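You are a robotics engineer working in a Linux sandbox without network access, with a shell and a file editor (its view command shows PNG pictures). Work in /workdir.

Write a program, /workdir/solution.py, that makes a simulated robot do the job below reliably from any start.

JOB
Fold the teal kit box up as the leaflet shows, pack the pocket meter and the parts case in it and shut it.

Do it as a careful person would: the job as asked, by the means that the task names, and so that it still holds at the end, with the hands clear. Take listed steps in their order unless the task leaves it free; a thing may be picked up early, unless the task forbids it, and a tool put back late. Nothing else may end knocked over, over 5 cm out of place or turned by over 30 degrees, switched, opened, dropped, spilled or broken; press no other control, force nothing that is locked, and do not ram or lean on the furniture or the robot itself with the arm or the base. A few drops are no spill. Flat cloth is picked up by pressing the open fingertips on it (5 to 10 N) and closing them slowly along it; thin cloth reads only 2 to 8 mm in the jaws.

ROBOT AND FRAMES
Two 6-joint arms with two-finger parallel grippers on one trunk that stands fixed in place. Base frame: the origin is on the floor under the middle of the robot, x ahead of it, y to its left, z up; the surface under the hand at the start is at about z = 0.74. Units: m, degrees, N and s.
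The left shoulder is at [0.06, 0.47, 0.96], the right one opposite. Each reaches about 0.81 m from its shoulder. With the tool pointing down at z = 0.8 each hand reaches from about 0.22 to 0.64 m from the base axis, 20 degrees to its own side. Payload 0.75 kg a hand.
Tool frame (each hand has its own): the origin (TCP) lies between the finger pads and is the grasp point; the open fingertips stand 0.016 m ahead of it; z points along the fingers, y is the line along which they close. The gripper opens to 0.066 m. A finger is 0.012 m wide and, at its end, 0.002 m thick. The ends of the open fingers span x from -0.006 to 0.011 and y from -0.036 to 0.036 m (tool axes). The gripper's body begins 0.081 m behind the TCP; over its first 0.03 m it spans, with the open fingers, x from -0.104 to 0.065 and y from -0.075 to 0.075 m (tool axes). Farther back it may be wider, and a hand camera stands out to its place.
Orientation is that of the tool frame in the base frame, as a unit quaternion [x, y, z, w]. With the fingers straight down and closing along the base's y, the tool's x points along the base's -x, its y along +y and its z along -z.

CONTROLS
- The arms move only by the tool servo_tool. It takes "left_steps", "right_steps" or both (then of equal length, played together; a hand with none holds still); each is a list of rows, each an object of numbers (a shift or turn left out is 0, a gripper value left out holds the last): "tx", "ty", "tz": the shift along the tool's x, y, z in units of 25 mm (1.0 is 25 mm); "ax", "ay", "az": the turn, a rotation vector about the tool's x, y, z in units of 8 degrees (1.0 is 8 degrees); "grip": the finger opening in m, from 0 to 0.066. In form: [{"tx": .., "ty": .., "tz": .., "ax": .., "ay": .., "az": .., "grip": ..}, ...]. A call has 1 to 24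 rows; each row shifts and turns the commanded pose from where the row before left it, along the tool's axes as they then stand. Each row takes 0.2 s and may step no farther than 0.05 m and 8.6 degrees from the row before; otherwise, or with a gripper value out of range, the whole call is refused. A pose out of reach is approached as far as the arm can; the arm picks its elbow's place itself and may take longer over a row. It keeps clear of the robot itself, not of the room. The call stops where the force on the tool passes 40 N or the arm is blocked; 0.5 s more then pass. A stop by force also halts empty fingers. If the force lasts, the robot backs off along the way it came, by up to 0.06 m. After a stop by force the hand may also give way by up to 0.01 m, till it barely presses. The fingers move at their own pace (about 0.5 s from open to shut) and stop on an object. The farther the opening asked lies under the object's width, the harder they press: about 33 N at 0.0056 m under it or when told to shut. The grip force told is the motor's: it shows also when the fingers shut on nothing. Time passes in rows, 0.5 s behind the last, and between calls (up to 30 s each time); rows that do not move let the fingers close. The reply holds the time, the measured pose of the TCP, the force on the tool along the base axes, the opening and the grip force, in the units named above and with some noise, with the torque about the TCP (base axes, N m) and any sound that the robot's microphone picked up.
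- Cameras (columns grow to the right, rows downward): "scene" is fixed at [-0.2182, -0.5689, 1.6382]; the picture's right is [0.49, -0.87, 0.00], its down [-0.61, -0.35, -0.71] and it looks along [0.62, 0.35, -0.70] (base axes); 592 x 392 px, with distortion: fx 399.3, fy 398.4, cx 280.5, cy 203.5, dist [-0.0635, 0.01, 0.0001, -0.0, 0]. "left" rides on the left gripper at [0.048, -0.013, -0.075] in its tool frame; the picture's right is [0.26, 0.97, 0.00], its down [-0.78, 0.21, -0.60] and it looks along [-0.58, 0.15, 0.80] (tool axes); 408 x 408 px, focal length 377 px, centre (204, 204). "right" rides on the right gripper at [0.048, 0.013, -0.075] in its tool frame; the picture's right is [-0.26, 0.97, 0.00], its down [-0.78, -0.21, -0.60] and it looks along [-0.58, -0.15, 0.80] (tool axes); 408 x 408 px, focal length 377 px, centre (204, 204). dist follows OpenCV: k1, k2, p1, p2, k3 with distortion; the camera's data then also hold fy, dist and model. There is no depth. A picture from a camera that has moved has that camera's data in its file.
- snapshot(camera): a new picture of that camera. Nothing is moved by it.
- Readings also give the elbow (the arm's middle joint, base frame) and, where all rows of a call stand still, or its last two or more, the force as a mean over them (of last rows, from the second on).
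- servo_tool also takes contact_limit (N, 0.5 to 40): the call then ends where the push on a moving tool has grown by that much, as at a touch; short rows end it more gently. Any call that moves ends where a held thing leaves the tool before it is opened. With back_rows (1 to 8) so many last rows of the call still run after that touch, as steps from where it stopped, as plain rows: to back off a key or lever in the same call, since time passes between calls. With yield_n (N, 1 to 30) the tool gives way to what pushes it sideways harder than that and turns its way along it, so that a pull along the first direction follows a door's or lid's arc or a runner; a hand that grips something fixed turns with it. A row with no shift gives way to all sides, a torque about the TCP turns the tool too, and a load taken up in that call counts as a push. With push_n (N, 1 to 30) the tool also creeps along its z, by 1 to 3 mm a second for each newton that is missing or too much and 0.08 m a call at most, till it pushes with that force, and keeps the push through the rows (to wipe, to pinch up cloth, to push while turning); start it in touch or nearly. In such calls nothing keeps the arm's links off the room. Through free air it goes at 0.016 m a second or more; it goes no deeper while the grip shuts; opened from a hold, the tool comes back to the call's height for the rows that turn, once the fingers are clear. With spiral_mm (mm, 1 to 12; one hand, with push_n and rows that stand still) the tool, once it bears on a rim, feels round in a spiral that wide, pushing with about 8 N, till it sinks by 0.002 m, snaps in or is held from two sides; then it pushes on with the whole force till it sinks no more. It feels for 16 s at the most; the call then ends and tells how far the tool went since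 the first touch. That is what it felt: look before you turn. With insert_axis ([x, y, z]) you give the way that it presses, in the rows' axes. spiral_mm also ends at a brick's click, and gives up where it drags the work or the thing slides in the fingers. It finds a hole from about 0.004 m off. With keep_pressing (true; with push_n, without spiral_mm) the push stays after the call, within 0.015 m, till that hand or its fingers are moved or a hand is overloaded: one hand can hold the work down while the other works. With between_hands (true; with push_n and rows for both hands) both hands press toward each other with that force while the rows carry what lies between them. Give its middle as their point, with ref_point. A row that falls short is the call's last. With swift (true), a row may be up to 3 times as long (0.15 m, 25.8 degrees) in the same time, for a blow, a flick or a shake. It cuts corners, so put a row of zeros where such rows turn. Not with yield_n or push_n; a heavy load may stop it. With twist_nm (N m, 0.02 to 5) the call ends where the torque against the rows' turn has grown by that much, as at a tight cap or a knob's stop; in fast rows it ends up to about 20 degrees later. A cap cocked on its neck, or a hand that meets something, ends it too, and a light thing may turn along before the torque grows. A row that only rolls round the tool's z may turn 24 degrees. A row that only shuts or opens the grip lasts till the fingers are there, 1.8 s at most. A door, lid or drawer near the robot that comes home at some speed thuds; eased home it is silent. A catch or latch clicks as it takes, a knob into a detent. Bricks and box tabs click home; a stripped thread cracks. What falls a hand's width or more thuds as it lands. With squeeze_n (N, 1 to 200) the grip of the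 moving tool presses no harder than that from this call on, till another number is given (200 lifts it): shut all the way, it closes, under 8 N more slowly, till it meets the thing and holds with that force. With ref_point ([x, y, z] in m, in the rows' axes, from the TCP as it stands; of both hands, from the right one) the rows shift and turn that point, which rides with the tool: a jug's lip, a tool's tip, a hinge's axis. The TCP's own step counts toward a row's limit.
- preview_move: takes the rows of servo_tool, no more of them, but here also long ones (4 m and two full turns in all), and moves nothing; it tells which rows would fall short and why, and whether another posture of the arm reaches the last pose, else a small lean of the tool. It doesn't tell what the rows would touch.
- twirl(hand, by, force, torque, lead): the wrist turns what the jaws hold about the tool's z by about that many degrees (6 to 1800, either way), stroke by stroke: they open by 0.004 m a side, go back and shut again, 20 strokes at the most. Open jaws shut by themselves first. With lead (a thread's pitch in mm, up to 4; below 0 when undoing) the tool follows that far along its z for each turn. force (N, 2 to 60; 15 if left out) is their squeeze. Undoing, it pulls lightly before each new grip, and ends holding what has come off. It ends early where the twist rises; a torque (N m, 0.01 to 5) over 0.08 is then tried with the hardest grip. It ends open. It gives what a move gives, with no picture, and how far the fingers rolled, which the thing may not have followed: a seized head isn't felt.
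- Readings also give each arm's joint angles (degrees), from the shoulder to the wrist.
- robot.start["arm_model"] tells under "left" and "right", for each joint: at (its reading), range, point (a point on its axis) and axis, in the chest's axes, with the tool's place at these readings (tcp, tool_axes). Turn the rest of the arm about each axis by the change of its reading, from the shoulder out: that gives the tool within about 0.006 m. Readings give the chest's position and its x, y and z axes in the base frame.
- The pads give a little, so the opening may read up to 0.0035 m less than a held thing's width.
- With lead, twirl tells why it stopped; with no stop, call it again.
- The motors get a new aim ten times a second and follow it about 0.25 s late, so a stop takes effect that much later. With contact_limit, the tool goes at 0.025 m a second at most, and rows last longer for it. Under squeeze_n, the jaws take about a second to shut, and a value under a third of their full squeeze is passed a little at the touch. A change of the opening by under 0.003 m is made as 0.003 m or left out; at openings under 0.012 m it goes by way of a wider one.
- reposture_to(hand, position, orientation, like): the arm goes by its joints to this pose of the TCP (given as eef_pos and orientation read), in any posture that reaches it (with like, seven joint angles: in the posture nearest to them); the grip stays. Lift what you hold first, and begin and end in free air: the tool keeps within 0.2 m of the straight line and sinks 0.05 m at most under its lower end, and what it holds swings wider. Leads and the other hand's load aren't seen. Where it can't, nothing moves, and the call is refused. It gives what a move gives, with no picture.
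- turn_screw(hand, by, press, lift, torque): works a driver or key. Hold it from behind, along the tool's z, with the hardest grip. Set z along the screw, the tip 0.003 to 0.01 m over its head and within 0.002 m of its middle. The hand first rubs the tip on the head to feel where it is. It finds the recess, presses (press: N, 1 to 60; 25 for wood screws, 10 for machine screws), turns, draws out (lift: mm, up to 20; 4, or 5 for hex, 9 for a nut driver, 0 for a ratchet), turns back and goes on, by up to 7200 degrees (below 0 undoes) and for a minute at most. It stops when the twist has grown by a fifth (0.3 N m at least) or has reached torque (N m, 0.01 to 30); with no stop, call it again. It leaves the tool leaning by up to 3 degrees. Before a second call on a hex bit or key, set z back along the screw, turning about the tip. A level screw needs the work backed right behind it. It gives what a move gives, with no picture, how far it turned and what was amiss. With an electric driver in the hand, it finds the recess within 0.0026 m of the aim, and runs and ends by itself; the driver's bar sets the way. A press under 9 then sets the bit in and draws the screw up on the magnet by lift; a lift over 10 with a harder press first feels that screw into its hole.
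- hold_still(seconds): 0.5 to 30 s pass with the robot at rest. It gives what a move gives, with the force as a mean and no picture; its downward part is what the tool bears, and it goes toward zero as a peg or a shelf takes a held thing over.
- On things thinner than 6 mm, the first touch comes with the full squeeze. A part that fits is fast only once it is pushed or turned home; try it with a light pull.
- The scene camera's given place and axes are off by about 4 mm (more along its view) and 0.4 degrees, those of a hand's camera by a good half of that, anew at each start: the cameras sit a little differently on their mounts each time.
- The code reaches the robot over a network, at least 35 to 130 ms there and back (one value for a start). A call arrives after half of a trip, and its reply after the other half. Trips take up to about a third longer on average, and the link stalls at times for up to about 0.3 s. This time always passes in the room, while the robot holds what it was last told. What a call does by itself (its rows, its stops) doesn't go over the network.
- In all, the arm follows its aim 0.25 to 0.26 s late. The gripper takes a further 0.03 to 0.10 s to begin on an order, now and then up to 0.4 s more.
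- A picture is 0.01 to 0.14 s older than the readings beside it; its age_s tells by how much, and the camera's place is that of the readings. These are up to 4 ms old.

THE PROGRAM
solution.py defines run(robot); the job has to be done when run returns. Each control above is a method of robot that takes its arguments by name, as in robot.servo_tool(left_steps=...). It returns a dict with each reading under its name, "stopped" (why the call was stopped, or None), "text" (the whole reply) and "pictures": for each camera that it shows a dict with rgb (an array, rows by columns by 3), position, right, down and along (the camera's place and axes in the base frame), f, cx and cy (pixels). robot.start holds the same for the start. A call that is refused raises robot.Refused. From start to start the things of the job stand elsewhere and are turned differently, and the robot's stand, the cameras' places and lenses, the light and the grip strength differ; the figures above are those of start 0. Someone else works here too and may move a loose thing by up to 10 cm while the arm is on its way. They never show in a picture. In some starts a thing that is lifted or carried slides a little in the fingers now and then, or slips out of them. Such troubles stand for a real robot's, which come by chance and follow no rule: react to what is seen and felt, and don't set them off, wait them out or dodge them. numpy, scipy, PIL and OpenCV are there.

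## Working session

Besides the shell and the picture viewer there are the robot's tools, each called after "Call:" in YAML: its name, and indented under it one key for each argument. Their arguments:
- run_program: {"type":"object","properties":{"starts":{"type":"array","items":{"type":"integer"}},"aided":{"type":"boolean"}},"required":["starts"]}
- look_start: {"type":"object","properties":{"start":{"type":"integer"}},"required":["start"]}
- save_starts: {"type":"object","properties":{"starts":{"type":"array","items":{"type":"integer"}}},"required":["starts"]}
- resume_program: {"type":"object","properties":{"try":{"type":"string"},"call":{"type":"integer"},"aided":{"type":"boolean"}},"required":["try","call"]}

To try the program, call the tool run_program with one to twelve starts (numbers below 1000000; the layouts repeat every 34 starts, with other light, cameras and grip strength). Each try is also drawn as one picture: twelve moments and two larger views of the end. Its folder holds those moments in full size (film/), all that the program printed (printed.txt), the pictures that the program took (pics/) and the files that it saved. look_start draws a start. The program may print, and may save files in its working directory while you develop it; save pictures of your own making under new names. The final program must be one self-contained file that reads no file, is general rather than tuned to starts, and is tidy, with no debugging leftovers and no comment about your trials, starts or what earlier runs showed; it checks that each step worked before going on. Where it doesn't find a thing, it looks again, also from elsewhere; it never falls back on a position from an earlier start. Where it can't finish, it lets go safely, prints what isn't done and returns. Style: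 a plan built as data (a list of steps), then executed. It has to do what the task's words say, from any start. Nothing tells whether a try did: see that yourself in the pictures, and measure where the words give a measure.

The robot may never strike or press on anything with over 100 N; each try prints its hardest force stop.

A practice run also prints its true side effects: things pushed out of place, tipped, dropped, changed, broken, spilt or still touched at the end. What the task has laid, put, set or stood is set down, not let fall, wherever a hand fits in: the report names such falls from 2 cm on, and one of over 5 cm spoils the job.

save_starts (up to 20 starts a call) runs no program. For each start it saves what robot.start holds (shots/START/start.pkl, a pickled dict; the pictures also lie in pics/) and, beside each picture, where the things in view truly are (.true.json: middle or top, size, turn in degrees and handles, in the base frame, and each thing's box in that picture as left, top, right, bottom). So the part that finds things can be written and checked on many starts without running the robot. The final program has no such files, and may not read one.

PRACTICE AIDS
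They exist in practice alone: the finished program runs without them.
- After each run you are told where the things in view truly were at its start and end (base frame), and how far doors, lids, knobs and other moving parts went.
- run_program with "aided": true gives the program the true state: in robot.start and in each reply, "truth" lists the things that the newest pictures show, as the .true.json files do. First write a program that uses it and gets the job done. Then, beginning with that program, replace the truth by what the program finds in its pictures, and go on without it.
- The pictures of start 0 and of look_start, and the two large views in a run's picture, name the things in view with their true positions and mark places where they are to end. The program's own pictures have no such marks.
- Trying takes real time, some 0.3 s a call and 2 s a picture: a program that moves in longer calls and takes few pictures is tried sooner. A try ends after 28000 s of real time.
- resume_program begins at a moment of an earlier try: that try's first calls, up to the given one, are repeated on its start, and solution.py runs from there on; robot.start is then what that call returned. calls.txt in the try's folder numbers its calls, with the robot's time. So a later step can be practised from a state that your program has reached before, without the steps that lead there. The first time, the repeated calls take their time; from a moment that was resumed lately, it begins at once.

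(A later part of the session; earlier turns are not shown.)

```bash
cd /workdir; cat dev/prim.py; cat dev/exp.py
```

```text
def leanframe(u,lean):
    z=unit(-UP+lean); return [frame(z,s*u) for s in (1,-1)]
def pick(b,h,p,Rs):
    qs=[b.joints(h,p,R) for R in Rs]
    return Rs[min((abs(q[5]),i) for i,q in enumerate(qs) if q is not None)[1]]
def corner(R): return np.array([-0.005*np.sign(R[2,0])*min(1,abs(R[2,0])*8),0,0])
def axes(b,cam='scene'):
    b.snap(cam); c,B=b.box(); return (lambda x,y,z=0:c+B@np.array([x,y,z])/1000),B[:,0],B[:,1]
def path(b,h,ways,share=0,**kw):
    """ways: (tip,R,grip,force); the holder takes a share of the push"""
    f6=lambda f:np.zeros(6) if f is None else np.r_[f,np.zeros(6-len(f))]
    qs=[b.joints(h,w[0],w[1]) for w in ways]; assert all(q is not None for q in qs),'unreachable'
    P={h:qs}; F={h:np.array([f6(w[3]) for w in ways])}; still=()
    if share:
        o,q,f=b.holding; P[o]=[q]*len(qs); F[o]=-share*F[h]*[1,1,0,0,0,0]+[0,0,-f,0,0,0]; still=(o,)
    return b.play(P,{h:np.array([w[2] for w in ways])},F,still=still,**kw)
def hold(b,h,p,R,f=12,grip=0):
    b.fly(h,p+UP*0.08,R,grip=grip); b.to(h,p+UP*0.012-R@corner(R),learn=True); b.to(h,p+UP*0.002-R@corner(R),force=[0,0,-f],step=0.005); b.show(h,'hold'); b.holding=(h,b.joints(h,*b.goal[h]),f)
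def lift(b,h,dz=0.08,back=0):
    p,R=b.goal[h]; b.to(h,p+UP*0.01,step=0.005); b.to(h,p+UP*dz-R[:,2]*back)
def drag(b,goal,yaw=0,f=6,yl=0.11):
    c,B=b.box(); y0=np.degrees(np.arctan2(B[1,0],B[0,0])); spots={'left':np.array([0,yl,0.003]),'right':np.array([0,-0.2,0.003])}; Rs={}
    for h,s in spots.items():
        Rs[h]=tool(-60 if h=='left' else 60,15,0); hold(b,h,c+B@s-UP*0.003,Rs[h],f,0.066 )
    n=int(max(np.linalg.norm(goal-c)+abs(yaw-y0)*0.004,0.01)/0.006)
    P={}; F={}
    for h,s in spots.items():
        pts=[c+(goal-c)*t+Rz(y0+(yaw-y0)*t)@s for t in np.linspace(0,1,n+1)]
        P[h]=[b.joints(h,p-Rs[h]@corner(Rs[h]),Rs[h]) for p in pts[1:]]; F[h]=[*(unit(pts[-1]-pts[0])*0.4*f-UP*f)]
    b.play(P,None,F); b.show('left','dragged'); b.show('right','dragged')
    for h in spots: lift(b,h)

def home(b,h):
    s=1 if h=='left' else -1
    b.fly(h,np.array([0.32,s*0.30,0.88]),tool(-s*45,10,0),grip=0.066)

def edge(H,u,L,a):
    ax=np.cross(u,UP); e=rot(ax,a)@u; n=rot(ax,a)@-UP
    return H+UP*0.0015+e*L/1000+n*0.0015,e,n
def ear(b,h,s,f,top=160,r=42,t=25):
    c,B=b.box(); W=lambda v:c+B@np.asarray(v,float)/1000
    th0=b.truth['left side' if s>0 else 'right side']['now']
    R=tool(-55*f,15,0)
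    def at(ph,back=6,k=1):
        th=np.radians(th0+8*k*np.cos(np.radians(max(ph,0)))); ph=np.radians(ph)
        e=np.array([s*np.cos(th),0,np.sin(th)]); m=np.array([-s*np.sin(th),0,np.cos(th)]); y=np.array([0,f,0])
        d=y*np.cos(ph)+m*np.sin(ph); n=m*np.cos(ph)-y*np.sin(ph)
        return W(np.array([s*86.5,f*83.3,1.5])+e*t+d*r-n*back),R,0.0,B@n*3*k
    p0=at(0,28,0)[0]; p0[2]=0.764
    b.fly(h,p0+UP*0.06,R,grip=0); b.to(h,p0,learn=True); b.show(h,'beside')
    for part in np.array_split(np.arange(0,top+1,10),3):
        path(b,h,[at(a,np.interp(a,[0,90,150],[12,8,5])) for a in part],share=0.4); b.show(h,'ear %d'%part[-1])
    path(b,h,[at(a,6,k) for a,k in ((top-15,.6),(top-35,.3),(top-55,0))],share=0.4)
    p=b.goal[h][0].copy(); p[2]=0.83; b.to(h,p); b.show(h,'up')

def front(b,h='left'):
    W,X,Y=axes(b)
    prise(b,h,W(0,86.5),Y,102.6,{'front wall':1.8,'wall top':.9,'inner wall':.8},push=3.5,first=35)
    W,X,Y=axes(b)
    U=lambda a:np.array([np.cos(np.radians(a)),np.sin(np.radians(a))])
    P=lambda al,T,d:np.array([86.5,1.5])+49.2*U(al)+6.7*U(al+T/2)+d*U(al+T)+2.5*U(al+T-90)
    R0=pick(b,h,W(0,150,50),[rot(X,-45)@R for R in leanframe(Y,0)]); R0=rot(X,45)@R0
    def way(p,tilt,w,f=(0,0)):
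        m=p+U(-tilt)*w/2; R=rot(X,-tilt)@R0
        return W(0,m[0],m[1]),R,w/1000,Y*f[0]+UP*f[1]
    t,R,w,_=way(np.array([205,3]),45,0)
    b.fly(h,t+UP*0.04,R,grip=0); b.to(h,t,learn=True); b.show(h,'beside')
    ways=[way(np.array([y,2.5]),45,0) for y in (198,191,184)]+[way(np.array([180,5]),45,0)]
    for al in np.arange(10,91,5):
        p=P(al,al/4.5,np.interp(al,[10,90],[36,32])); ways.append(way(p,45,np.clip((p[1]-20)*0.9,0,49),U(al+90)*2))
    path(b,h,ways,share=0.4); b.show(h,'upright')
    path(b,h,[way(P(90,T,np.interp(T,[20,90],[32,28])),45,49,U(180+T)*4.5) for T in np.arange(25,91,5)],share=0.4); b.show(h,'level'); b.snap('scene'); b.snap(h)
    ways=[]
    for T in np.arange(95,141,5):
        p=P(90,T,np.interp(T,[95,140],[28,40])); Q=np.array([88.,np.interp(T,[95,140],[22,24])])
        ways.append(way(p,np.degrees(np.arctan2(p[1]-Q[1],Q[0]-p[0])),np.linalg.norm(p-Q)-2,U(180+T)*4+[-4,0]))
    path(b,h,ways,share=0.4); b.show(h,'rolled %d'%T); b.snap('scene'); b.snap(h)
    path(b,h,[way(np.array([88-w,z]),0,w,(0,-1)) for w,z in ((41,22),(41,17),(40,12),(38,8),(36,5),(34,4.5))],share=0.4); b.show(h,'down'); b.snap('scene'); b.snap(h)
    path(b,h,[way(np.array([88-w,4.5]),0,w)[:2]+(g/1000,None) for w,g in ((30,27),(26,21),(22,15),(18,10),(14,5),(10,1),(10,1),(10,1))],share=0.4); b.show(h,'pinched'); b.snap('scene'); b.snap(h)
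    t,R,w,f=way(np.array([78,4.5]),0,10)
    path(b,h,[(t,R,0.03,None)]*3); b.show(h,'open'); lift(b,h,0.07); b.snap('scene'); b.show(h,'up')

def wait(b,t):
    while t>0: b.note(b.robot.hold_still(seconds=min(t,30)),'x',None); b.n+=1; t-=30
def margin(b,h,poses,w=0.03):
    o='left' if h=='right' else 'right'; other=spheres(o,b.q(o),b.grip[o]); m=1
    for p,R in poses:
        q=b.joints(h,p,R)
        if q is None: return -1
        S=spheres(h,q,w); m=min(m,gap(S,other)-0.01,plate(S),(165-abs(q[5]))/1000)
    return m
def carry(b,h,name,goal,yaw,z=0.0):
    b.snap('scene'); t=b.truth[name]; c=np.array(t['centre']); c[2]=t['foot_top_z'][0]
    u=Rz(t['yaw'])[:,0]; R=pick(b,h,c,leanframe(u,0*u))
    b.fly(h,c+UP*0.07,R,grip=0.066); b.to(h,c+UP*0.004,learn=True); b.show(h,'at '+name)
    path(b,h,[(c+UP*0.004,R,0.046,None)]*4); b.show(h,'gripped')
    b.to(h,c+UP*0.08); g=np.array([*goal,0.74+z]); R=pick(b,h,g,leanframe(Rz(yaw)[:,0],0*u))
    b.fly(h,g+UP*0.08,R); b.to(h,g+UP*0.01,learn=True); b.to(h,g+UP*0.003,step=0.004); b.show(h,'down')
    path(b,h,[(g+UP*0.003,R,0.066,None)]*3); b.to(h,g+UP*0.08)
def swing(b,h,H,u,L,top,lean=np.zeros(3),ramp=7,w=0.05,share=0.45,dwell=(),th0=15):
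    ax=np.cross(u,UP); R=pick(b,h,H,[rot(ax,-ramp)@R for R in leanframe(u,lean)]); down=rot(ax,-ramp)@-UP
    off=lambda w:-rot(ax,-ramp)@u*w/2-R@corner(R)
    def arc(a,f=1):
        Ed,e,n=edge(H,u,L,a)
        p=Ed+down*0.012 if a<90-ramp else Ed-e*0.011
        p[2]=max(p[2],H[2]+0.003); ww=np.interp(a,[50,120,150],[w,0.022,0.004])
        return p+off(ww),R,ww,rot(ax,max(a,np.interp(a,[0,90],[80,90])))@UP*np.interp(a,[10,30,60,125,150,175],[2,3,3,3,10,16])*f
    b.to(h,H+u*(L+7)/1000+off(w)+UP*0.003,R,step=0.008,grip=w,learn=True)
    path(b,h,[arc(a) for a in np.linspace(th0,top,int((top-th0)/6)+2)],share=share); b.show(h,'swept')
    back=[arc(a,f) for a,f in zip(np.linspace(top-12,top*0.5+5,7),(.6,.3,0,0,0,0,0))]
    for k,t in enumerate(dwell):
        if k: path(b,h,[arc(a) for a in np.linspace(top*0.5+5,top,7)],share=share)
        wait(b,t); b.show(h,'dwelt %d'%t)
        if k<len(dwell)-1: path(b,h,back,share=share); b.show(h,'rest')
    path(b,h,back,share=share); lift(b,h,0.05); b.show(h,'done')

def ear3(b,h,s,f,top=152,r=38,dwell=0,a0=-10,z0=25):
    c,B=b.box(); W=lambda x,y,z:c+B@np.array([s*x,f*y,z])/1000; X,Y=B[:,0],B[:,1]
    def at(ph,R0,z=z0):
        sn,cs=np.sin(np.radians(ph)),np.cos(np.radians(ph))
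        return W(87.5-r*sn,83.3+r*cs,z),Rz(s*f*ph)@R0
    def score(R0):
        ps=[at(a,R0) for a in range(a0,top+1,5)]; qs=[b.joints(h,*p) for p in ps]
        if any(q is None for q in qs) or np.abs(np.diff([q[5] for q in qs])).max()>90: return -1
        b.say('  roll',qs[0][5].round(),qs[-1][5].round(),'elbow',min(q[2] for q in qs).round())
        return margin(b,h,ps)
    R0=max(leanframe(X,0*Y),key=score)
    t,R=at(a0,R0)
    b.fly(h,t+UP*0.05,R,grip=0.04); b.to(h,t,learn=True); b.show(h,'astride')
    path(b,h,[(t,R,0.0,None)]*4); b.show(h,'gripped')
    for part in np.array_split(np.linspace(a0,top,(top-a0)//7+2)[1:],2):
        path(b,h,[(*at(a,R0),0.0,Rz(s*f*a)@X*-s*1.5) for a in part]); b.show(h,'ear %d'%part[-1])
    wait(b,dwell); b.show(h,'dwelt')
    path(b,h,[(*at(a,R0),0.0,None) for a in np.linspace(top,95,(top-95)//7+2)[1:]]); b.show(h,'back')
    path(b,h,[(*at(95,R0,z),0.03,None) for z in (z0,z0,z0,35,50,65,80)]); b.snap('scene'); b.show(h,'up')

def prise(b,h,H,u,L,names,ramp=9,push=5.5,first=40,w=0.05,share=0.6,lean=np.zeros(3),tries=3,need=9):
    ax=np.cross(u,UP); R=pick(b,h,H,[rot(ax,-ramp)@R for R in leanframe(u,lean)])
    off=-rot(ax,-ramp)@u*w/2-R@corner(R)
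    pt=R.T@-off; E=H+u*L/1000+off; V=130/L
    b.fly(h,E+u*0.007+UP*0.04,R,grip=w)
    for k in range(tries):
        b.to(h,E+u*0.007+UP*0.005,step=0.012,learn=True)
        path(b,h,[(E+u*0.007+UP*z/1000,R,w,[*(-UP*2),*pt]) for z in (2,0,-2,-3)],share=share)
        p,Q=b.where(h); z0=(p+Q@pt)[2]-H[2]
        path(b,h,[(E+u*o/1000+UP*(z0-0.0005),R,w,[*(-UP*1.5-u*f),*pt]) for o,f in ((7,0),(5,.5),(3,1),(1,2),(-1,3),(-2,4),(-2,5))],share=share); b.show(h,'touch %.1f'%(z0*1000))
        P=b.where(h)[0]; H1=P-off-u*L/1000; ways=[]
        for a in np.linspace(0,first,15):
            p,e,n=edge(H1-UP*0.003,u,L,a); f=np.interp(a,[0,14],[0,V])
            ways.append((p+off,R,w,[*(-e*push-n*f),*pt]))
        path(b,h,ways,share=share); b.show(h,'lifted')
        p=ways[-1][0]
        path(b,h,[(p+u*0.006,R,w,None),(E+u*0.008+UP*(p-E)[2],R,w,None),(E+u*0.01+UP*0.025,R,w,None)],share=share); b.show(h,'off')
        if sum(b.truth[n]['now']*k for n,k in names.items())>need: return True
    raise SystemExit
def lidpose(W,X,Y,bw,l=0,f=0,d=15,x=0):
    D=lambda a:np.array([-np.cos(np.radians(a)),np.sin(np.radians(a))])
    p=np.array([-86.5,1.5])+49.1*D(bw)+163.1*D(bw+l)+d*D(bw+l+f); z=-D(bw+l+f); n=D(bw+l+f+90)
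    return W(x,*p),Y*z[0]+UP*z[1],Y*n[0]+UP*n[1]
def wingpose(W,X,Y,s,bw,ph,r=25,back=42,l=0,lean=0):
    p,z,n=lidpose(W,X,Y,bw,l,0,-back,s*82); d=s*X*np.cos(np.radians(ph))+n*np.sin(np.radians(ph))
    return p+d*r/1000,z*np.cos(np.radians(lean))-d*np.sin(np.radians(lean)),np.cross(z,d)
def best(b,h,poses):
    def cost(s):
        qs=[b.joints(h,p,frame(z,s*n)) for p,z,n in poses]
        return 999 if any(q is None for q in qs) or np.abs(np.diff([q[5] for q in qs])).max()>90 else max(abs(q[5]) for q in qs)
    s=min((1,-1),key=cost); return [(p,frame(z,s*n)) for p,z,n in poses]
def twist(b,h,poses,k,dwell,tag,w=0.05,out=0.05):
    P=best(b,h,poses); t,R=P[0]
    b.fly(h,t-R[:,2]*out,R,grip=w); b.to(h,t,learn=True); b.show(h,tag+' astride')
    path(b,h,[(t,R,0.0,None)]*4); b.show(h,'gripped')
    path(b,h,[(*p,0.0,None) for p in P[1:k]]); b.show(h,'turned')
    wait(b,dwell); b.show(h,'dwelt')
    path(b,h,[(*p,0.0,None) for p in P[k:]]); t,R=P[-1]
    path(b,h,[(t-R[:,2]*z,R,0.03,None) for z in (0,0,0,.01,.025,.04,.055)]); b.snap('scene'); b.show(h,'out')

def scoop(b,h,W,X,Y,a1=22,w=0.04):
    """lower finger under the flap, then up until the hand lies along the lid"""
    D=lambda a:np.array([-np.cos(np.radians(a)),np.sin(np.radians(a))]); out=[]
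    for r,a,el in ((266,0,45),(257,0,45),(248,0,45),(240,0,45),(240,3,42),(238,7,38),(235,12,33),(231,17,28),(227,a1,a1+3)):
        n=D(el+90); p=np.array([-86.5,2.0])+r*D(a)+n*w*500; z=-D(el)
        out.append((W(0,*p),Y*z[0]+UP*z[1],Y*n[0]+UP*n[1]))
    return out

def put(b,h,name,g,u):
    b.snap('scene'); t=b.truth[name]; c=np.array(t['centre']); c[2]=t['foot_top_z'][0]
    v=Rz(t['yaw'])[:,0]; R=pick(b,h,c,leanframe(v,0*v))
    b.fly(h,c+UP*0.07,R,grip=0.066); b.to(h,c+UP*0.004,learn=True); b.show(h,'at '+name)
    path(b,h,[(c+UP*0.004,R,0.046,None)]*4); b.show(h,'gripped')
    b.to(h,c+UP*0.13); R=pick(b,h,g,leanframe(u,0*u))
    b.fly(h,g+UP*0.12,R); b.to(h,g+UP*0.01,learn=True); b.to(h,g+UP*0.003,step=0.004); b.show(h,'down')
    path(b,h,[(g+UP*0.003,R,0.058,None)]*3); b.to(h,g+UP*0.12)
def shut(b):
    W,X,Y=axes(b); D=lambda a:np.array([-np.cos(np.radians(a)),np.sin(np.radians(a))]); V=lambda v:Y*v[0]+UP*v[1]
    bw0,l0=b.truth['back wall']['now'],b.truth['lid']['now']
    yaw=np.degrees(np.arctan2(X[1],X[0]))
    R=tool(yaw+85,45,0)
    def at(bw,l,s,f=0,g=2,t=0):
        p=np.array([-86.5,1.5])+49.1*D(bw)+s*D(bw+l)+(g+5*abs(np.cos(np.radians(bw+l-45))))*D(bw+l-90)
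        return W(0,*p),R,0.0,V(D(bw+l+90))*f+Y*t
    b.fly('right',W(0,-330,130),R,grip=0)
    hold(b,'left',W(0,83,52),tool(yaw-90,30,0),14)
    b.to('right',W(0,-310,25)); b.to('right',W(0,-275,22)); b.show('right','under')
    def sweep(keys,n,tag):
        keys=np.array(keys,float); ts=np.linspace(0,len(keys)-1,n+1)[1:]
        path(b,'right',[at(*[np.interp(t,range(len(keys)),k) for k in keys.T]) for t in ts],share=0.3); b.snap('scene'); b.show('right',tag); b.show('left')
    sweep([(bw0,l0,152,0,15),(bw0+8,l0+4,152,1,8),(36,22,152,1,2),(58,33,150,1,2)],20,'upright')
    sweep([(58,33,150,1),(75,30,100,1.5),(90,25,50,3)],12,'back wall')
    sweep([(90,25,50,3),(90,45,55,4)],6,'45')
    sweep([(90,45,55,4),(90,60,70,3,),],5,'60')
    sweep([(90,60,70,3),(90,72,90,3,),],5,'72')
    sweep([(90,72,90,3),(90,82,100,4,),],5,'82')
    b.snap('left'); b.go('left',[(W(0,84,58),None),(W(0,120,100),None)]); b.snap('scene'); b.show('right','left off')
    b.holding=('left',b.joints('left',*b.goal['left']),0)
    sweep([(90,82,100,4),(90,91,120,7,),],5,'90')
    b.snap('left'); wait(b,10); lift(b,'right',0.1); b.snap('scene'); b.show('right','free'); wait(b,10); b.snap('scene'); b.snap('left'); b.show('right','free')
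def body(b): shut(b)
```

```bash
cd /workdir; cat dev/motion.py; ls runs | tail -30
```

```text
import numpy as np, os, sys, time, pickle, re
import cv2
from scipy.spatial.transform import Rotation as Rot
np.set_printoptions(precision=4, suppress=True, linewidth=200)
HANDS=('left','right')
SH={'left':np.array([0.06,0.47,0.96]),'right':np.array([0.06,-0.47,0.96])}
TIP=np.array([0.003,0,0.016])
UP=np.array([0,0,1.])
def unit(v):
    v=np.asarray(v,float); return v/np.linalg.norm(v)
def Rx(d):
    c,s=np.cos(np.radians(d)),np.sin(np.radians(d)); return np.array([[1,0,0],[0,c,-s],[0,s,c]])
def Ry(d):
    c,s=np.cos(np.radians(d)),np.sin(np.radians(d)); return np.array([[c,0,s],[0,1,0],[-s,0,c]])
def Rz(d):
    c,s=np.cos(np.radians(d)),np.sin(np.radians(d)); return np.array([[c,-s,0],[s,c,0],[0,0,1]])
def rotv(v): return Rot.from_rotvec(np.radians(v)).as_matrix()
def vrot(R): return np.degrees(Rot.from_matrix(R).as_rotvec())
def rot(axis,deg): return rotv(unit(axis)*deg)
DOWN=np.diag([-1.,1,-1])
def tool(az,tilt,roll=0): return Rz(az)@Ry(-tilt)@DOWN@Rz(roll)
def frame(z,y):
    z=unit(z); y=unit(np.asarray(y,float)-z*np.dot(y,z)); return np.array([np.cross(y,z),y,z]).T
def azim(h,p):
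    d=np.asarray(p)-SH[h]; return np.degrees(np.arctan2(d[1],d[0]))
def ik(h,p,R):
    w=p-0.2*R[:,2]-SH[h]
    az=np.degrees(np.arctan2(w[1],w[0])); r=np.hypot(w[0],w[1]); d=np.linalg.norm(w)
    a,b=0.30594,0.3
    c=(d*d-a*a-b*b)/(2*a*b)
    if abs(c)>1: return None
    e=np.degrees(np.arccos(c))
    q2=np.degrees(np.arctan2(r,w[2])-np.arctan2(b*np.sin(np.radians(e)),a+b*c))-11.31; q4=e+11.31
    F=Rz(az)@Ry(q2+q4-90); z=F.T@R[:,2]
    q6=np.degrees(np.arccos(np.clip(z[0],-1,1))); q5=np.degrees(np.arctan2(z[1],-z[2]))
    y=(F@Rx(q5)@Ry(q6)).T@R[:,1]
    return np.array([az,q2,q4,q5,q6,np.degrees(np.arctan2(y[2],y[1]))])
def fk(h,q):
    A=Rz(q[0]); el=SH[h]+A@Ry(q[1])@np.array([0.06,0,0.3]); F=A@Ry(q[1]+q[2]-90); w=el+F[:,0]*0.3
    G=F@Rx(q[3])@Ry(q[4]); T=G@Rx(q[5])
    return w+0.2*G[:,0],np.array([-T[:,2],T[:,1],T[:,0]]).T,np.array([UP,A[:,1],A[:,1],F[:,0],G[:,1],G[:,0]]),np.array([SH[h],SH[h],el,w,w,w])
def pose(r,h): return np.array(r[h+'_eef_pos']),Rot.from_quat(r[h+'_orientation']).as_matrix()
def gravity(h,q):
    p,R,ax,o=fk(h,q)
    masses=[(0.54,o[2],2),(1.0,(o[2]+o[3])/2,3),(1.0,0.6*o[3]+0.4*p-0.006*R[:,0],6)]
    g=np.zeros(6)
    for m,c,n in masses: g[:n]+=m*(np.cross(c-o[:n],-UP)*ax[:n]).sum(1)
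    return g
SAG=np.array([0,-1.5,-0.95,-9.6,-4.3,-46]); FR0=np.array([0.18,0.53,0.55,0.17,0.31,0.24]); FR1=np.array([0,0.5,0,0.3,0,0])
KP=np.array([2.0,4.3,4.3,0.4,0.65,0.15])
def spheres(h,q,w):
    p,R,ax,o=fk(h,q); S=[]
    for s in (-1,1):
        S+=[(0.003,s*(w/2+0.001),0.012,0.004),(0.003,s*(w/2+0.002),0.002,0.007)]
        for z,hw,t in ((-0.012,0.006,0.005),(-0.028,0.009,0.007),(-0.045,0.012,0.009),(-0.06,0.016,0.011)):
            S+=[(0.004+k*hw,s*(w/2+t),z,t+0.002) for k in (-1,1)]
    S+=[(x,y,-0.097,0.02) for x in (-0.016,0.016) for y in (-0.057,-0.028,0,0.028,0.057)]
    S+=[(0.048,-0.013 if h=='left' else 0.013,-0.08,0.018),(-0.083,-0.008,-0.108,0.028),(-0.083,0.008,-0.108,0.028),(-0.05,0,-0.118,0.02)]
    S+=[(0,0,z,0.033) for z in (-0.13,-0.165,-0.2)]
    S=np.array(S); S[:,:3]=p+S[:,:3]@R.T
    return np.r_[S,[[*(o[3]+(o[2]-o[3])*t),0.035] for t in (0.15,0.3,0.5,0.7,1)]]
def plate(S): return (np.hypot(np.maximum(S[:,0]-0.18,0),np.maximum(S[:,2]-0.835,0))-S[:,3]).min()
def gap(A,B): return (np.linalg.norm(A[:,None,:3]-B[None,:,:3],axis=2)-A[:,None,3]-B[None,:,3]).min()
class Bot:
    def __init__(s,robot):
        s.robot=robot; s.r=robot.start; s.log=[]; s.truth={}; s.n=0; s.rest={}; s.lost=set()
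        s.cmd={h:pose(s.r,h) for h in HANDS}
        s.off={h:np.zeros(6) for h in HANDS}; s.dp={h:np.zeros(3) for h in HANDS}
        s.goal={h:s.where(h) for h in HANDS}
        s.bias={h:np.zeros((2,6)) for h in HANDS}
        s.grip={h:s.r[h+'_gripper_width'] for h in HANDS}
        s.out=open('out.txt','w'); s.note(s.r,'start',None)
    def say(s,*a): print(*a,file=s.out,flush=True)
    def note(s,r,kind,arg):
        for t in r.get('truth',[]): s.truth[t['name'].replace('teal kit box ','')]=t
        if 'left_eef_pos' in r: s.r=r
        extra=[l for l in r['text'].split('\n') if not l.startswith(('left_','right_','chest','t:','taken')) and 'joints allow' not in l and 'stops so far' not in l]
        if extra: s.say('   >>',extra)
        s.log.append(dict(kind=kind,arg=arg,r=r,read=s.r,cmd=dict(s.cmd),truth=dict(s.truth),n=s.n,goal=dict(s.goal),bias={h:v.copy() for h,v in s.bias.items()},grip=dict(s.grip),t=s.r['t']))
    def save(s): pickle.dump(s.log,open('log.pkl','wb'))
    def snap(s,cam):
        r=s.robot.snapshot(camera=cam); s.n+=1; s.note(r,'snap',cam); return r['pictures'][cam]
    def q(s,h): return ik(h,*pose(s.r,h))
    def true(s,h,q):
        p,R,ax,_=fk(h,q); R=rotv(s.off[h]@ax)@R
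        return p+s.dp[h]+R@TIP,R
    def where(s,h): return s.true(h,s.q(h))
    def joints(s,h,tip,R):
        p=np.asarray(tip)-R@TIP-s.dp[h]; Rr=R
        for i in range(3):
            q=ik(h,p,Rr)
            if q is None: return None
            Rr=rotv(-s.off[h]@fk(h,q)[2])@R
        return ik(h,p,Rr)
    def sync(s,h,q=None):
        p,R=fk(h,q)[:2] if q is not None else pose(s.r,h)
        r=s.robot.reposture_to(hand=h,position=list(map(float,p)),orientation=list(map(float,Rot.from_matrix(R).as_quat()))); s.n+=1
        s.cmd[h]=(p,R); s.note(r,'repost',h); s.goal[h]=s.where(h)
    def line(s,h,wps,step=0.02,turn=5):
        p0,R0=s.goal[h]; out=[]
        for p1,R1 in wps:
            p1=np.asarray(p1,float); R1=R0 if R1 is None else R1; rv=vrot(R0.T@R1)
            n=int(max(1,np.ceil(np.linalg.norm(p1-p0)/step-1e-6),np.ceil(np.linalg.norm(rv)/turn-1e-6)))
            out+=[s.joints(h,p0+(p1-p0)*i/n,R0@rotv(rv*i/n)) for i in range(1,n+1)]
            p0,R0=p1,R1
        assert all(q is not None for q in out),'unreachable'
        return out
    def jline(s,h,tip,R):
        q0=s.q(h); q1=s.joints(h,tip,R); assert q1 is not None,'unreachable'
        n=int(max(1,np.ceil(np.max(abs(q1-q0)/[3,3,4,6,5,7]))))
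        return [q0+(q1-q0)*i/n for i in range(1,n+1)]
    def commands(s,h,qs,force,still=False):
        at=s.q(h); out=[]; way=np.zeros(6); run=np.zeros(6)
        for i,q in enumerate(qs):
            d=q-at; new=np.sign(d)*(abs(d)>0.04)*(not still)
            run=np.where(new*way<0,0,run)+abs(d)*abs(new); way=new
            at=np.where(way!=0,q,at); load=sag=SAG*gravity(h,q)
            if force is not None:
                p,R,ax,o=fk(h,q); f=np.asarray(force,float); f=f[i] if f.ndim>1 else f; at_=f[3:] if len(f)>3 else np.zeros(3)
                load=load+np.cross(ax,p+R@(TIP+at_)-o)@f[:3]/KP
            out.append(q+load+way*(FR0+FR1*np.maximum(abs(load),abs(sag)))+np.where(way>0,s.bias[h][0],np.where(way<0,s.bias[h][1],s.bias[h].mean(0))))
        s.rest[h]=q+load+s.bias[h].mean(0)
        return out,way*(run>0.5)
    def play(s,paths,grip=None,force=None,learn=False,still=(),**kw):
        grip=grip or {}; force=force or {}
        grips={h:np.broadcast_to(g,len(paths[h])) if h in paths else [g] for h,g in grip.items()}; grip={h:float(g[-1]) for h,g in grips.items()}
        n=max(len(v) for v in paths.values()); cm={}; ways={}
        g=min(gap(*[spheres(h,paths[h][min(i,len(paths[h])-1)] if h in paths else s.q(h),grip.get(h,s.grip[h])) for h in HANDS]) for i in range(n))
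        if g<0.01: s.say('   hands near',round(g*1000))
        if g<-0.015: raise SystemExit
        g=min(plate(spheres(h,q,grip.get(h,s.grip[h]))) for h,v in paths.items() for q in v)
        if g<0.01: s.say('   plate near',round(g*1000))
        for h,v in paths.items():
            c,ways[h]=s.commands(h,v,force.get(h),h in still); cm[h]=[fk(h,q)[:2] for q in c+[c[-1]]*(n-len(c))]
            s.goal[h]=s.true(h,v[-1])
        s.grip.update(grip); moving=paths; paths=dict(paths)
        for h in HANDS:
            if h not in paths and s.rest.get(h) is not None and 'squeeze_n' not in kw: paths[h]=None; cm[h]=[fk(h,s.rest[h])[:2]]*n; s.rest[h]=None
        k=0
        while k<n:
            rows={h:[] for h in paths}; cur={h:s.cmd[h] for h in paths}; index=[]
            while k<n:
                m=max(int(np.ceil(max(np.linalg.norm(cm[h][k][0]-cur[h][0])/0.048,np.linalg.norm(vrot(cur[h][1].T@cm[h][k][1]))/8.4,1e-3))) for h in paths)
                if index and len(index)+m>24: break
                for h in paths:
                    dp=(cm[h][k][0]-cur[h][0])/m; rv=vrot(cur[h][1].T@cm[h][k][1])/m
                    for j in range(m):
                        row=dict(zip(['tx','ty','tz','ax','ay','az'],map(float,[*(dp@cur[h][1]/0.025),*(rv/8)])))
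                        if h in grip: row['grip']=float(grips[h][min(k,len(grips[h])-1)])
                        rows[h].append(row); cur[h]=(cur[h][0]+dp,cur[h][1]@rotv(rv))
                index+=[k]*m; k+=1
            r=s.robot.servo_tool(**{h+'_steps':rows[h] for h in paths},**kw); s.n+=1
            s.cmd.update(cur)
            s.note(r,'servo',dict(q={h:v[-1] for h,v in moving.items()},way=ways,last=k>=n,force=force,learn=learn))
            if r['stopped']:
                for h in paths: q=s.q(h); s.cmd[h]=fk(h,q+SAG*gravity(h,q))[:2]; s.lost.add(h)
                if 'left the tool' in r['stopped']:
                    k=min(index[int(re.search(r'row (\d+)',r['text']).group(1))-1]+1,n-1); continue
                for h in paths: s.goal[h]=s.where(h); s.rest[h]=None
                return r
            if 'out of reach' in r['text']:
                s.save(); raise SystemExit
        if learn:
            for h,v in moving.items():
                e=np.clip(v[-1]-s.q(h),-1,1)
                s.bias[h][0]+=0.6*e*(ways[h]>0); s.bias[h][1]+=0.6*e*(ways[h]<0)
        return r
    def go(s,h,wps,grip=None,force=None,step=0.02,turn=5,**kw):
        return s.play({h:s.line(h,wps,step,turn)},None if grip is None else {h:grip},{h:force},**kw)
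    def to(s,h,p,R=None,**kw): return s.go(h,[(p,R)],**kw)
    def fly(s,h,p,R,grip=None):
        if h in s.lost: q=s.q(h); s.sync(h,q+SAG*gravity(h,q)); s.lost.discard(h)
        p=np.asarray(p,float); q0=s.q(h); q1=s.joints(h,p,R); assert q1 is not None,'unreachable'
        o='left' if h=='right' else 'right'; other=spheres(o,s.q(o),s.grip[o]); side=np.array([0,1 if h=='left' else -1,0])
        def seg(a,b):
            n=int(max(1,np.ceil(np.max(abs(b-a)/[3,3,4,6,5,7])))); return [a+(b-a)*i/n for i in range(1,n+1)]
        best=None; zmin=min(p[2],s.where(h)[0][2])
        for back,up in ((0,0),(0,.04),(.06,.03),(.12,.03),(.18,.06)):
            via=[q0]+([s.joints(h,t+side*back+UP*up,Q) for t,Q in (s.where(h),(p,R))] if back+up else [])+[q1]
            if any(v is None for v in via): continue
            qs=sum((seg(a,b) for a,b in zip(via,via[1:])),[]); S=[spheres(h,q,0.066) for q in qs]
            g=min(min(gap(x,other)-0.015,plate(x)-0.005,(x[:,2]-x[:,3]).min()-min(zmin-0.015,0.81)) for x in S)
            if best is None or g>best[0]+0.002: best=(g,qs)
            if g>0: break
        if best[0]<0: s.say('   tight fly',round(best[0]*1000))
        return s.play({h:best[1]},None if grip is None else {h:grip},learn=True)
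    def settle(s,h,tol=0.001):
        for i in range(3):
            if np.linalg.norm(s.where(h)[0]-s.goal[h][0])<tol: break
            s.play({h:[s.joints(h,*s.goal[h])]*1},learn=True)
    def box(s):
        t=s.truth['teal kit box']; c=np.array(t['centre']); c[2]=0.74; yaw=t['yaw']-180
        a,b=s.truth.get('front wall'),s.truth.get('lid')
        return c,Rz(yaw)
    def show(s,h,tag=''):
        p,R=s.where(h); pc,Rc=s.goal[h]; t=s.truth.get('teal kit box'); c,B=s.box()
        ang=' '.join('%s=%.0f'%(''.join(w[0] for w in k.split())+('d' if k=='lid' else ''),v['now']) for k,v in sorted(s.truth.items()) if 'now' in v and abs(v['now'])>0.9 and (abs(v['now']-90)>2.5 or 'lid' in k or 'back wall' in k))
        f=lambda v,k=1000:'[%s]'%' '.join('%.1f'%x for x in np.asarray(v)*k)
        s.say(f'#{s.n} {tag} {h[0]} tip',f((p-c)@B),'err',f((p-pc)@B),'%.1fd'%np.linalg.norm(vrot(R@Rc.T)),'F',f(np.array(s.r[h+'_contact_force'])@B,1),'w%.1f'%(s.r[h+'_gripper_width']*1000),'| box',t['centre'],t['yaw'],t['tilt'],ang)
CAL={0:dict(left=([0.708,-0.04,-0.04,-2.909,0.148,4.926],[0,0,1]),right=([-0.6525,-0.43,-0.43,1.34,-0.475,1.58],[-2.5,4,1.3]))}
def run(robot):
    b=Bot(robot)
    for h in HANDS: b.off[h]=np.array(CAL[0][h][0]); b.dp[h]=np.array(CAL[0][h][1])/1000; b.goal[h]=b.where(h)
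    if os.path.exists('/workdir/dev/resume.pkl'):
        st=pickle.load(open('/workdir/dev/resume.pkl','rb'))
        if abs(st['t']-b.r['t'])<0.5 and b.r['t']>0: b.cmd=st['cmd']; b.n=st['n']; b.bias=st['bias']; b.grip=st['grip']; b.goal=st['goal']; b.truth={**st['truth'],**b.truth}
    try: body(b)
    except SystemExit: pass
    finally: b.save()
024_start0
025_start0
026_start0
027_start0
028_start0
029_start0
030_start0
031_start0
032_start0
033_start0
034_start0
035_start0
036_start0
037_start0
038_start0
039_start0
040_start0
041_start0
042_start0
043_start0
044_start0
045_start0
046_start0
047_start0
048_start0
049_start0
050_start0
051_start0
052_start0
053_start0
```

```bash
cd /workdir; ls runs/050_start0; for n in 044 045 046 047 048 049 050 051 052; do f=runs/${n}_start0/solution.py; [ -f $f ] && { echo "== $n"; sed -n '/^def body/,$p' $f | cut -c1-260; }; done
```

```text
calls.txt
film
film.png
log.pkl
out.txt
pics
printed.txt
solution.py
== 044
def body(b):
    W,X,Y=axes(b)
    hold(b,'right',W(0,-30),tool(88,40,0),17)
    front(b)
    lift(b,'right',0.09); axes(b); b.show('right')
== 045
def body(b):
    b.holding=('right',b.joints('right',*b.goal['right']),17); h='left'
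    t,R=b.goal[h]; b.show(h,'start')
    path(b,h,[(t,R,0.0,None)]*4,squeeze_n=6); b.show(h,'light'); b.say(b.r['left_grip_force'])
    path(b,h,[(t-UP*0.001*k,R,0.0,-UP*2*k) for k in (1,2,3,3)]); b.show(h,'pressed')
    path(b,h,[(t,R,0.03,None)]*3,squeeze_n=200); b.show(h,'open'); lift(b,h,0.07); b.snap('scene'); b.show(h,'up')
    lift(b,'right',0.09); axes(b); b.show('right')
== 046
def body(b):
    b.holding=('right',b.joints('right',*b.goal['right']),17); h='left'
    t,R=b.goal[h]; b.show(h,'start')
    path(b,h,[(t+UP*0.003,R,0.02,None)]*2)
    path(b,h,[(t+UP*0.003,R,0.0,None)]*8,squeeze_n=5); b.show(h,'light'); b.say(b.r['left_grip_force'])
    path(b,h,[(t+UP*(0.003-0.001*k),R,0.0,-UP*2*k) for k in (1,2,3,4,4)]); b.show(h,'pressed'); b.say(b.r['left_grip_force'])
    path(b,h,[(t,R,0.03,None)]*3,squeeze_n=200); b.show(h,'open'); lift(b,h,0.07); b.snap('scene'); b.show(h,'up')
    lift(b,'right',0.09); axes(b); b.show('right')
== 047
def body(b):
    h='left'; W,X,Y=axes(b)
    R=pick(b,h,W(0,81,54),leanframe(X,0*X))
    b.fly(h,W(0,81,75),R,grip=0.05); b.to(h,W(0,81,57),learn=True); b.show(h,'above')
    for f in (4,8,12,16,20):
        path(b,h,[(W(0,81,53-f/6),R,0.05,-UP*f)]*2); b.show(h,'press %d'%f)
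    lift(b,h,0.07); b.snap('scene'); b.show(h,'up'); b.snap(h)
== 048
def body(b):
    b.to('right',b.goal['right'][0]+[0,-0.12,0]); lift(b,'left',0.05); axes(b)
    for s,nm in ((1,'left lid wing'),(-1,'right lid wing')):
        drag(b,np.array([0.356 if s>0 else 0.392,0.09,0.74]),0,yl=0.02); home(b,'right'); W,X,Y=axes(b)
        hold(b,'left',W(-s*20,-172),tool(-80,45,0),20)
        W,X,Y=axes(b)
        prise(b,'right',W(s*82,-238),s*X,40.9,{nm:1},push=6.5,first=45)
        W,X,Y=axes(b)
        swing(b,'right',W(s*82,-238),s*X,40.9,128,dwell=(5,))
        lift(b,'left',0.09)
    axes(b); b.show('left')
== 049
def body(b):
    b.to('right',b.goal['right'][0]+[0,-0.12,0]); lift(b,'left',0.05); W,X,Y=axes(b); h='right'
    hold(b,'left',W(0,10),tool(-90,12,180),12,0.066); W,X,Y=axes(b)
    prise(b,h,W(0,-86.5),-Y,252.6,{'back wall':1,'lid':.8},push=3,first=40); W,X,Y=axes(b)
    a0=b.truth['back wall']['now']+b.truth['lid']['now']
    up=np.linspace(a0,91,16); down=np.linspace(91,53,8)[1:]
    twist(b,h,[lidpose(W,X,Y,a) for a in np.r_[up,down]],len(up),10,'lid',w=0.066)
    for s in (1,-1):
        W,X,Y=axes(b); a0=b.truth['back wall']['now']+b.truth['lid']['now']*.8
        up=np.linspace(0,120,18); down=np.linspace(120,72,8)[1:]
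        twist(b,h,[wingpose(W,X,Y,s,a0,a,31) for a in np.r_[up,down]],len(up),5,'wing',out=0.07)
    W,X,Y=axes(b); a0=b.truth['back wall']['now']+b.truth['lid']['now']*.8
    up=[(a0+(5-a0)*min(1,1.3*t),0,138*t) for t in np.linspace(0,1,24)]; down=[(5+25*t,0,138-53*t) for t in np.linspace(0,1,9)[1:]]
    twist(b,h,[lidpose(W,X,Y,*a) for a in up+down],len(up),10,'flap',w=0.066)
    b.snap(h); b.show('left')
== 050
def body(b):
    h='right'; W,X,Y=axes(b); u=-Y; ax=np.cross(u,UP)
    for ramp,w,H in ((9,0.05,W(0,-350)),(9,0.05,W(0,-330)),(4,0.05,W(0,-350)),(20,0.05,W(0,-350)),(9,0.05,W(100,-330))):
        R=pick(b,h,H,[rot(ax,-ramp)@R for R in leanframe(u,0*u)])
        off=-rot(ax,-ramp)@u*w/2-R@corner(R); pt=R.T@-off; E=H+off
        b.fly(h,E+UP*0.03,R,grip=w); b.to(h,E+UP*0.007,step=0.012,learn=True); o=[]
        for z,f in ((2,2),(0,2),(-1.5,2),(-2,4),(-3,6),(-3,10),(-3,14),(-1,6),(0,2),(0,0),(1,0),(2,0)):
            path(b,h,[(E+UP*z/1000,R,w,[*(-UP*f),*pt])]); p,Q=b.where(h)
            o.append('%.1f'%((p+Q@pt)[2]*1000-740))
        b.say(ramp,(H*1000).round(),' '.join(o))
        b.to(h,E+UP*0.02)
== 051
def body(b):
    h='right'; b.holding=('left',b.joints('left',*b.goal['left']),12); W,X,Y=axes(b)
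    prise(b,h,W(0,-86.5),-Y,252.6,{'back wall':1,'lid':.8},push=2.5,first=42,need=3); W,X,Y=axes(b)
    S=scoop(b,h,W,X,Y); up=np.linspace(22,91,15); down=np.linspace(91,53,8)[1:]
    P=best(b,h,S+[lidpose(W,X,Y,a) for a in np.r_[up,down]]); k=len(S); t,R=P[0]
    b.fly(h,t+UP*0.04,R,grip=0.04); b.to(h,t,learn=True); b.show(h,'beside')
    b.go(h,P[1:k],step=0.008); b.show(h,'scooped')
    path(b,h,[(*p,0.0,None) for p in [P[k]]*3+P[k:k+len(up)]]); b.show(h,'upright'); wait(b,10)
    path(b,h,[(*p,0.0,None) for p in P[k+len(up):]]); t,R=P[-1]
    path(b,h,[(t-R[:,2]*z,R,0.04,None) for z in (0,0,0,.01,.025,.04,.055)]); b.snap('scene'); b.show(h,'out')
    for s in (1,-1):
        W,X,Y=axes(b); a0=b.truth['back wall']['now']+b.truth['lid']['now']*.8
        up=np.linspace(0,120,18); down=np.linspace(120,72,8)[1:]
        twist(b,h,[wingpose(W,X,Y,s,a0,a,31) for a in np.r_[up,down]],len(up),5,'wing',out=0.07)
    W,X,Y=axes(b); a0=b.truth['back wall']['now']+b.truth['lid']['now']*.8
    up=[(a0+(5-a0)*min(1,1.3*t),0,138*t) for t in np.linspace(0,1,24)]; down=[(5+25*t,0,138-53*t) for t in np.linspace(0,1,9)[1:]]
    twist(b,h,[lidpose(W,X,Y,*a) for a in up+down],len(up),10,'flap',w=0.066)
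    b.snap(h); b.show('left')
== 052
def body(b):
    h='right'; b.holding=('left',b.joints('left',*b.goal['left']),12)
    for s in (1,-1):
        W,X,Y=axes(b); a,l=b.truth['back wall']['now'],b.truth['lid']['now']
        up=np.linspace(0,152,22); down=np.linspace(152,95,8)[1:]
        twist(b,h,[wingpose(W,X,Y,s,a,p,30,37,l,20) for p in np.r_[up,down]],len(up),15,'wing',out=0.07)
    W,X,Y=axes(b); a0=b.truth['back wall']['now']+b.truth['lid']['now']*.8
    up=[(a0+(5-a0)*min(1,1.3*t),0,138*t) for t in np.linspace(0,1,24)]; down=[(5+25*t,0,138-53*t) for t in np.linspace(0,1,9)[1:]]
    twist(b,h,[lidpose(W,X,Y,*a) for a in up+down],len(up),10,'flap',w=0.066)
    b.snap(h); lift(b,'left',0.12); home(b,'right'); W,X,Y=axes(b)
    put(b,'left','pocket meter',W(0,28,3),Y); home(b,'left')
    put(b,'right','parts case',W(0,-39,3),Y); b.snap('right'); axes(b); b.show('right')
```

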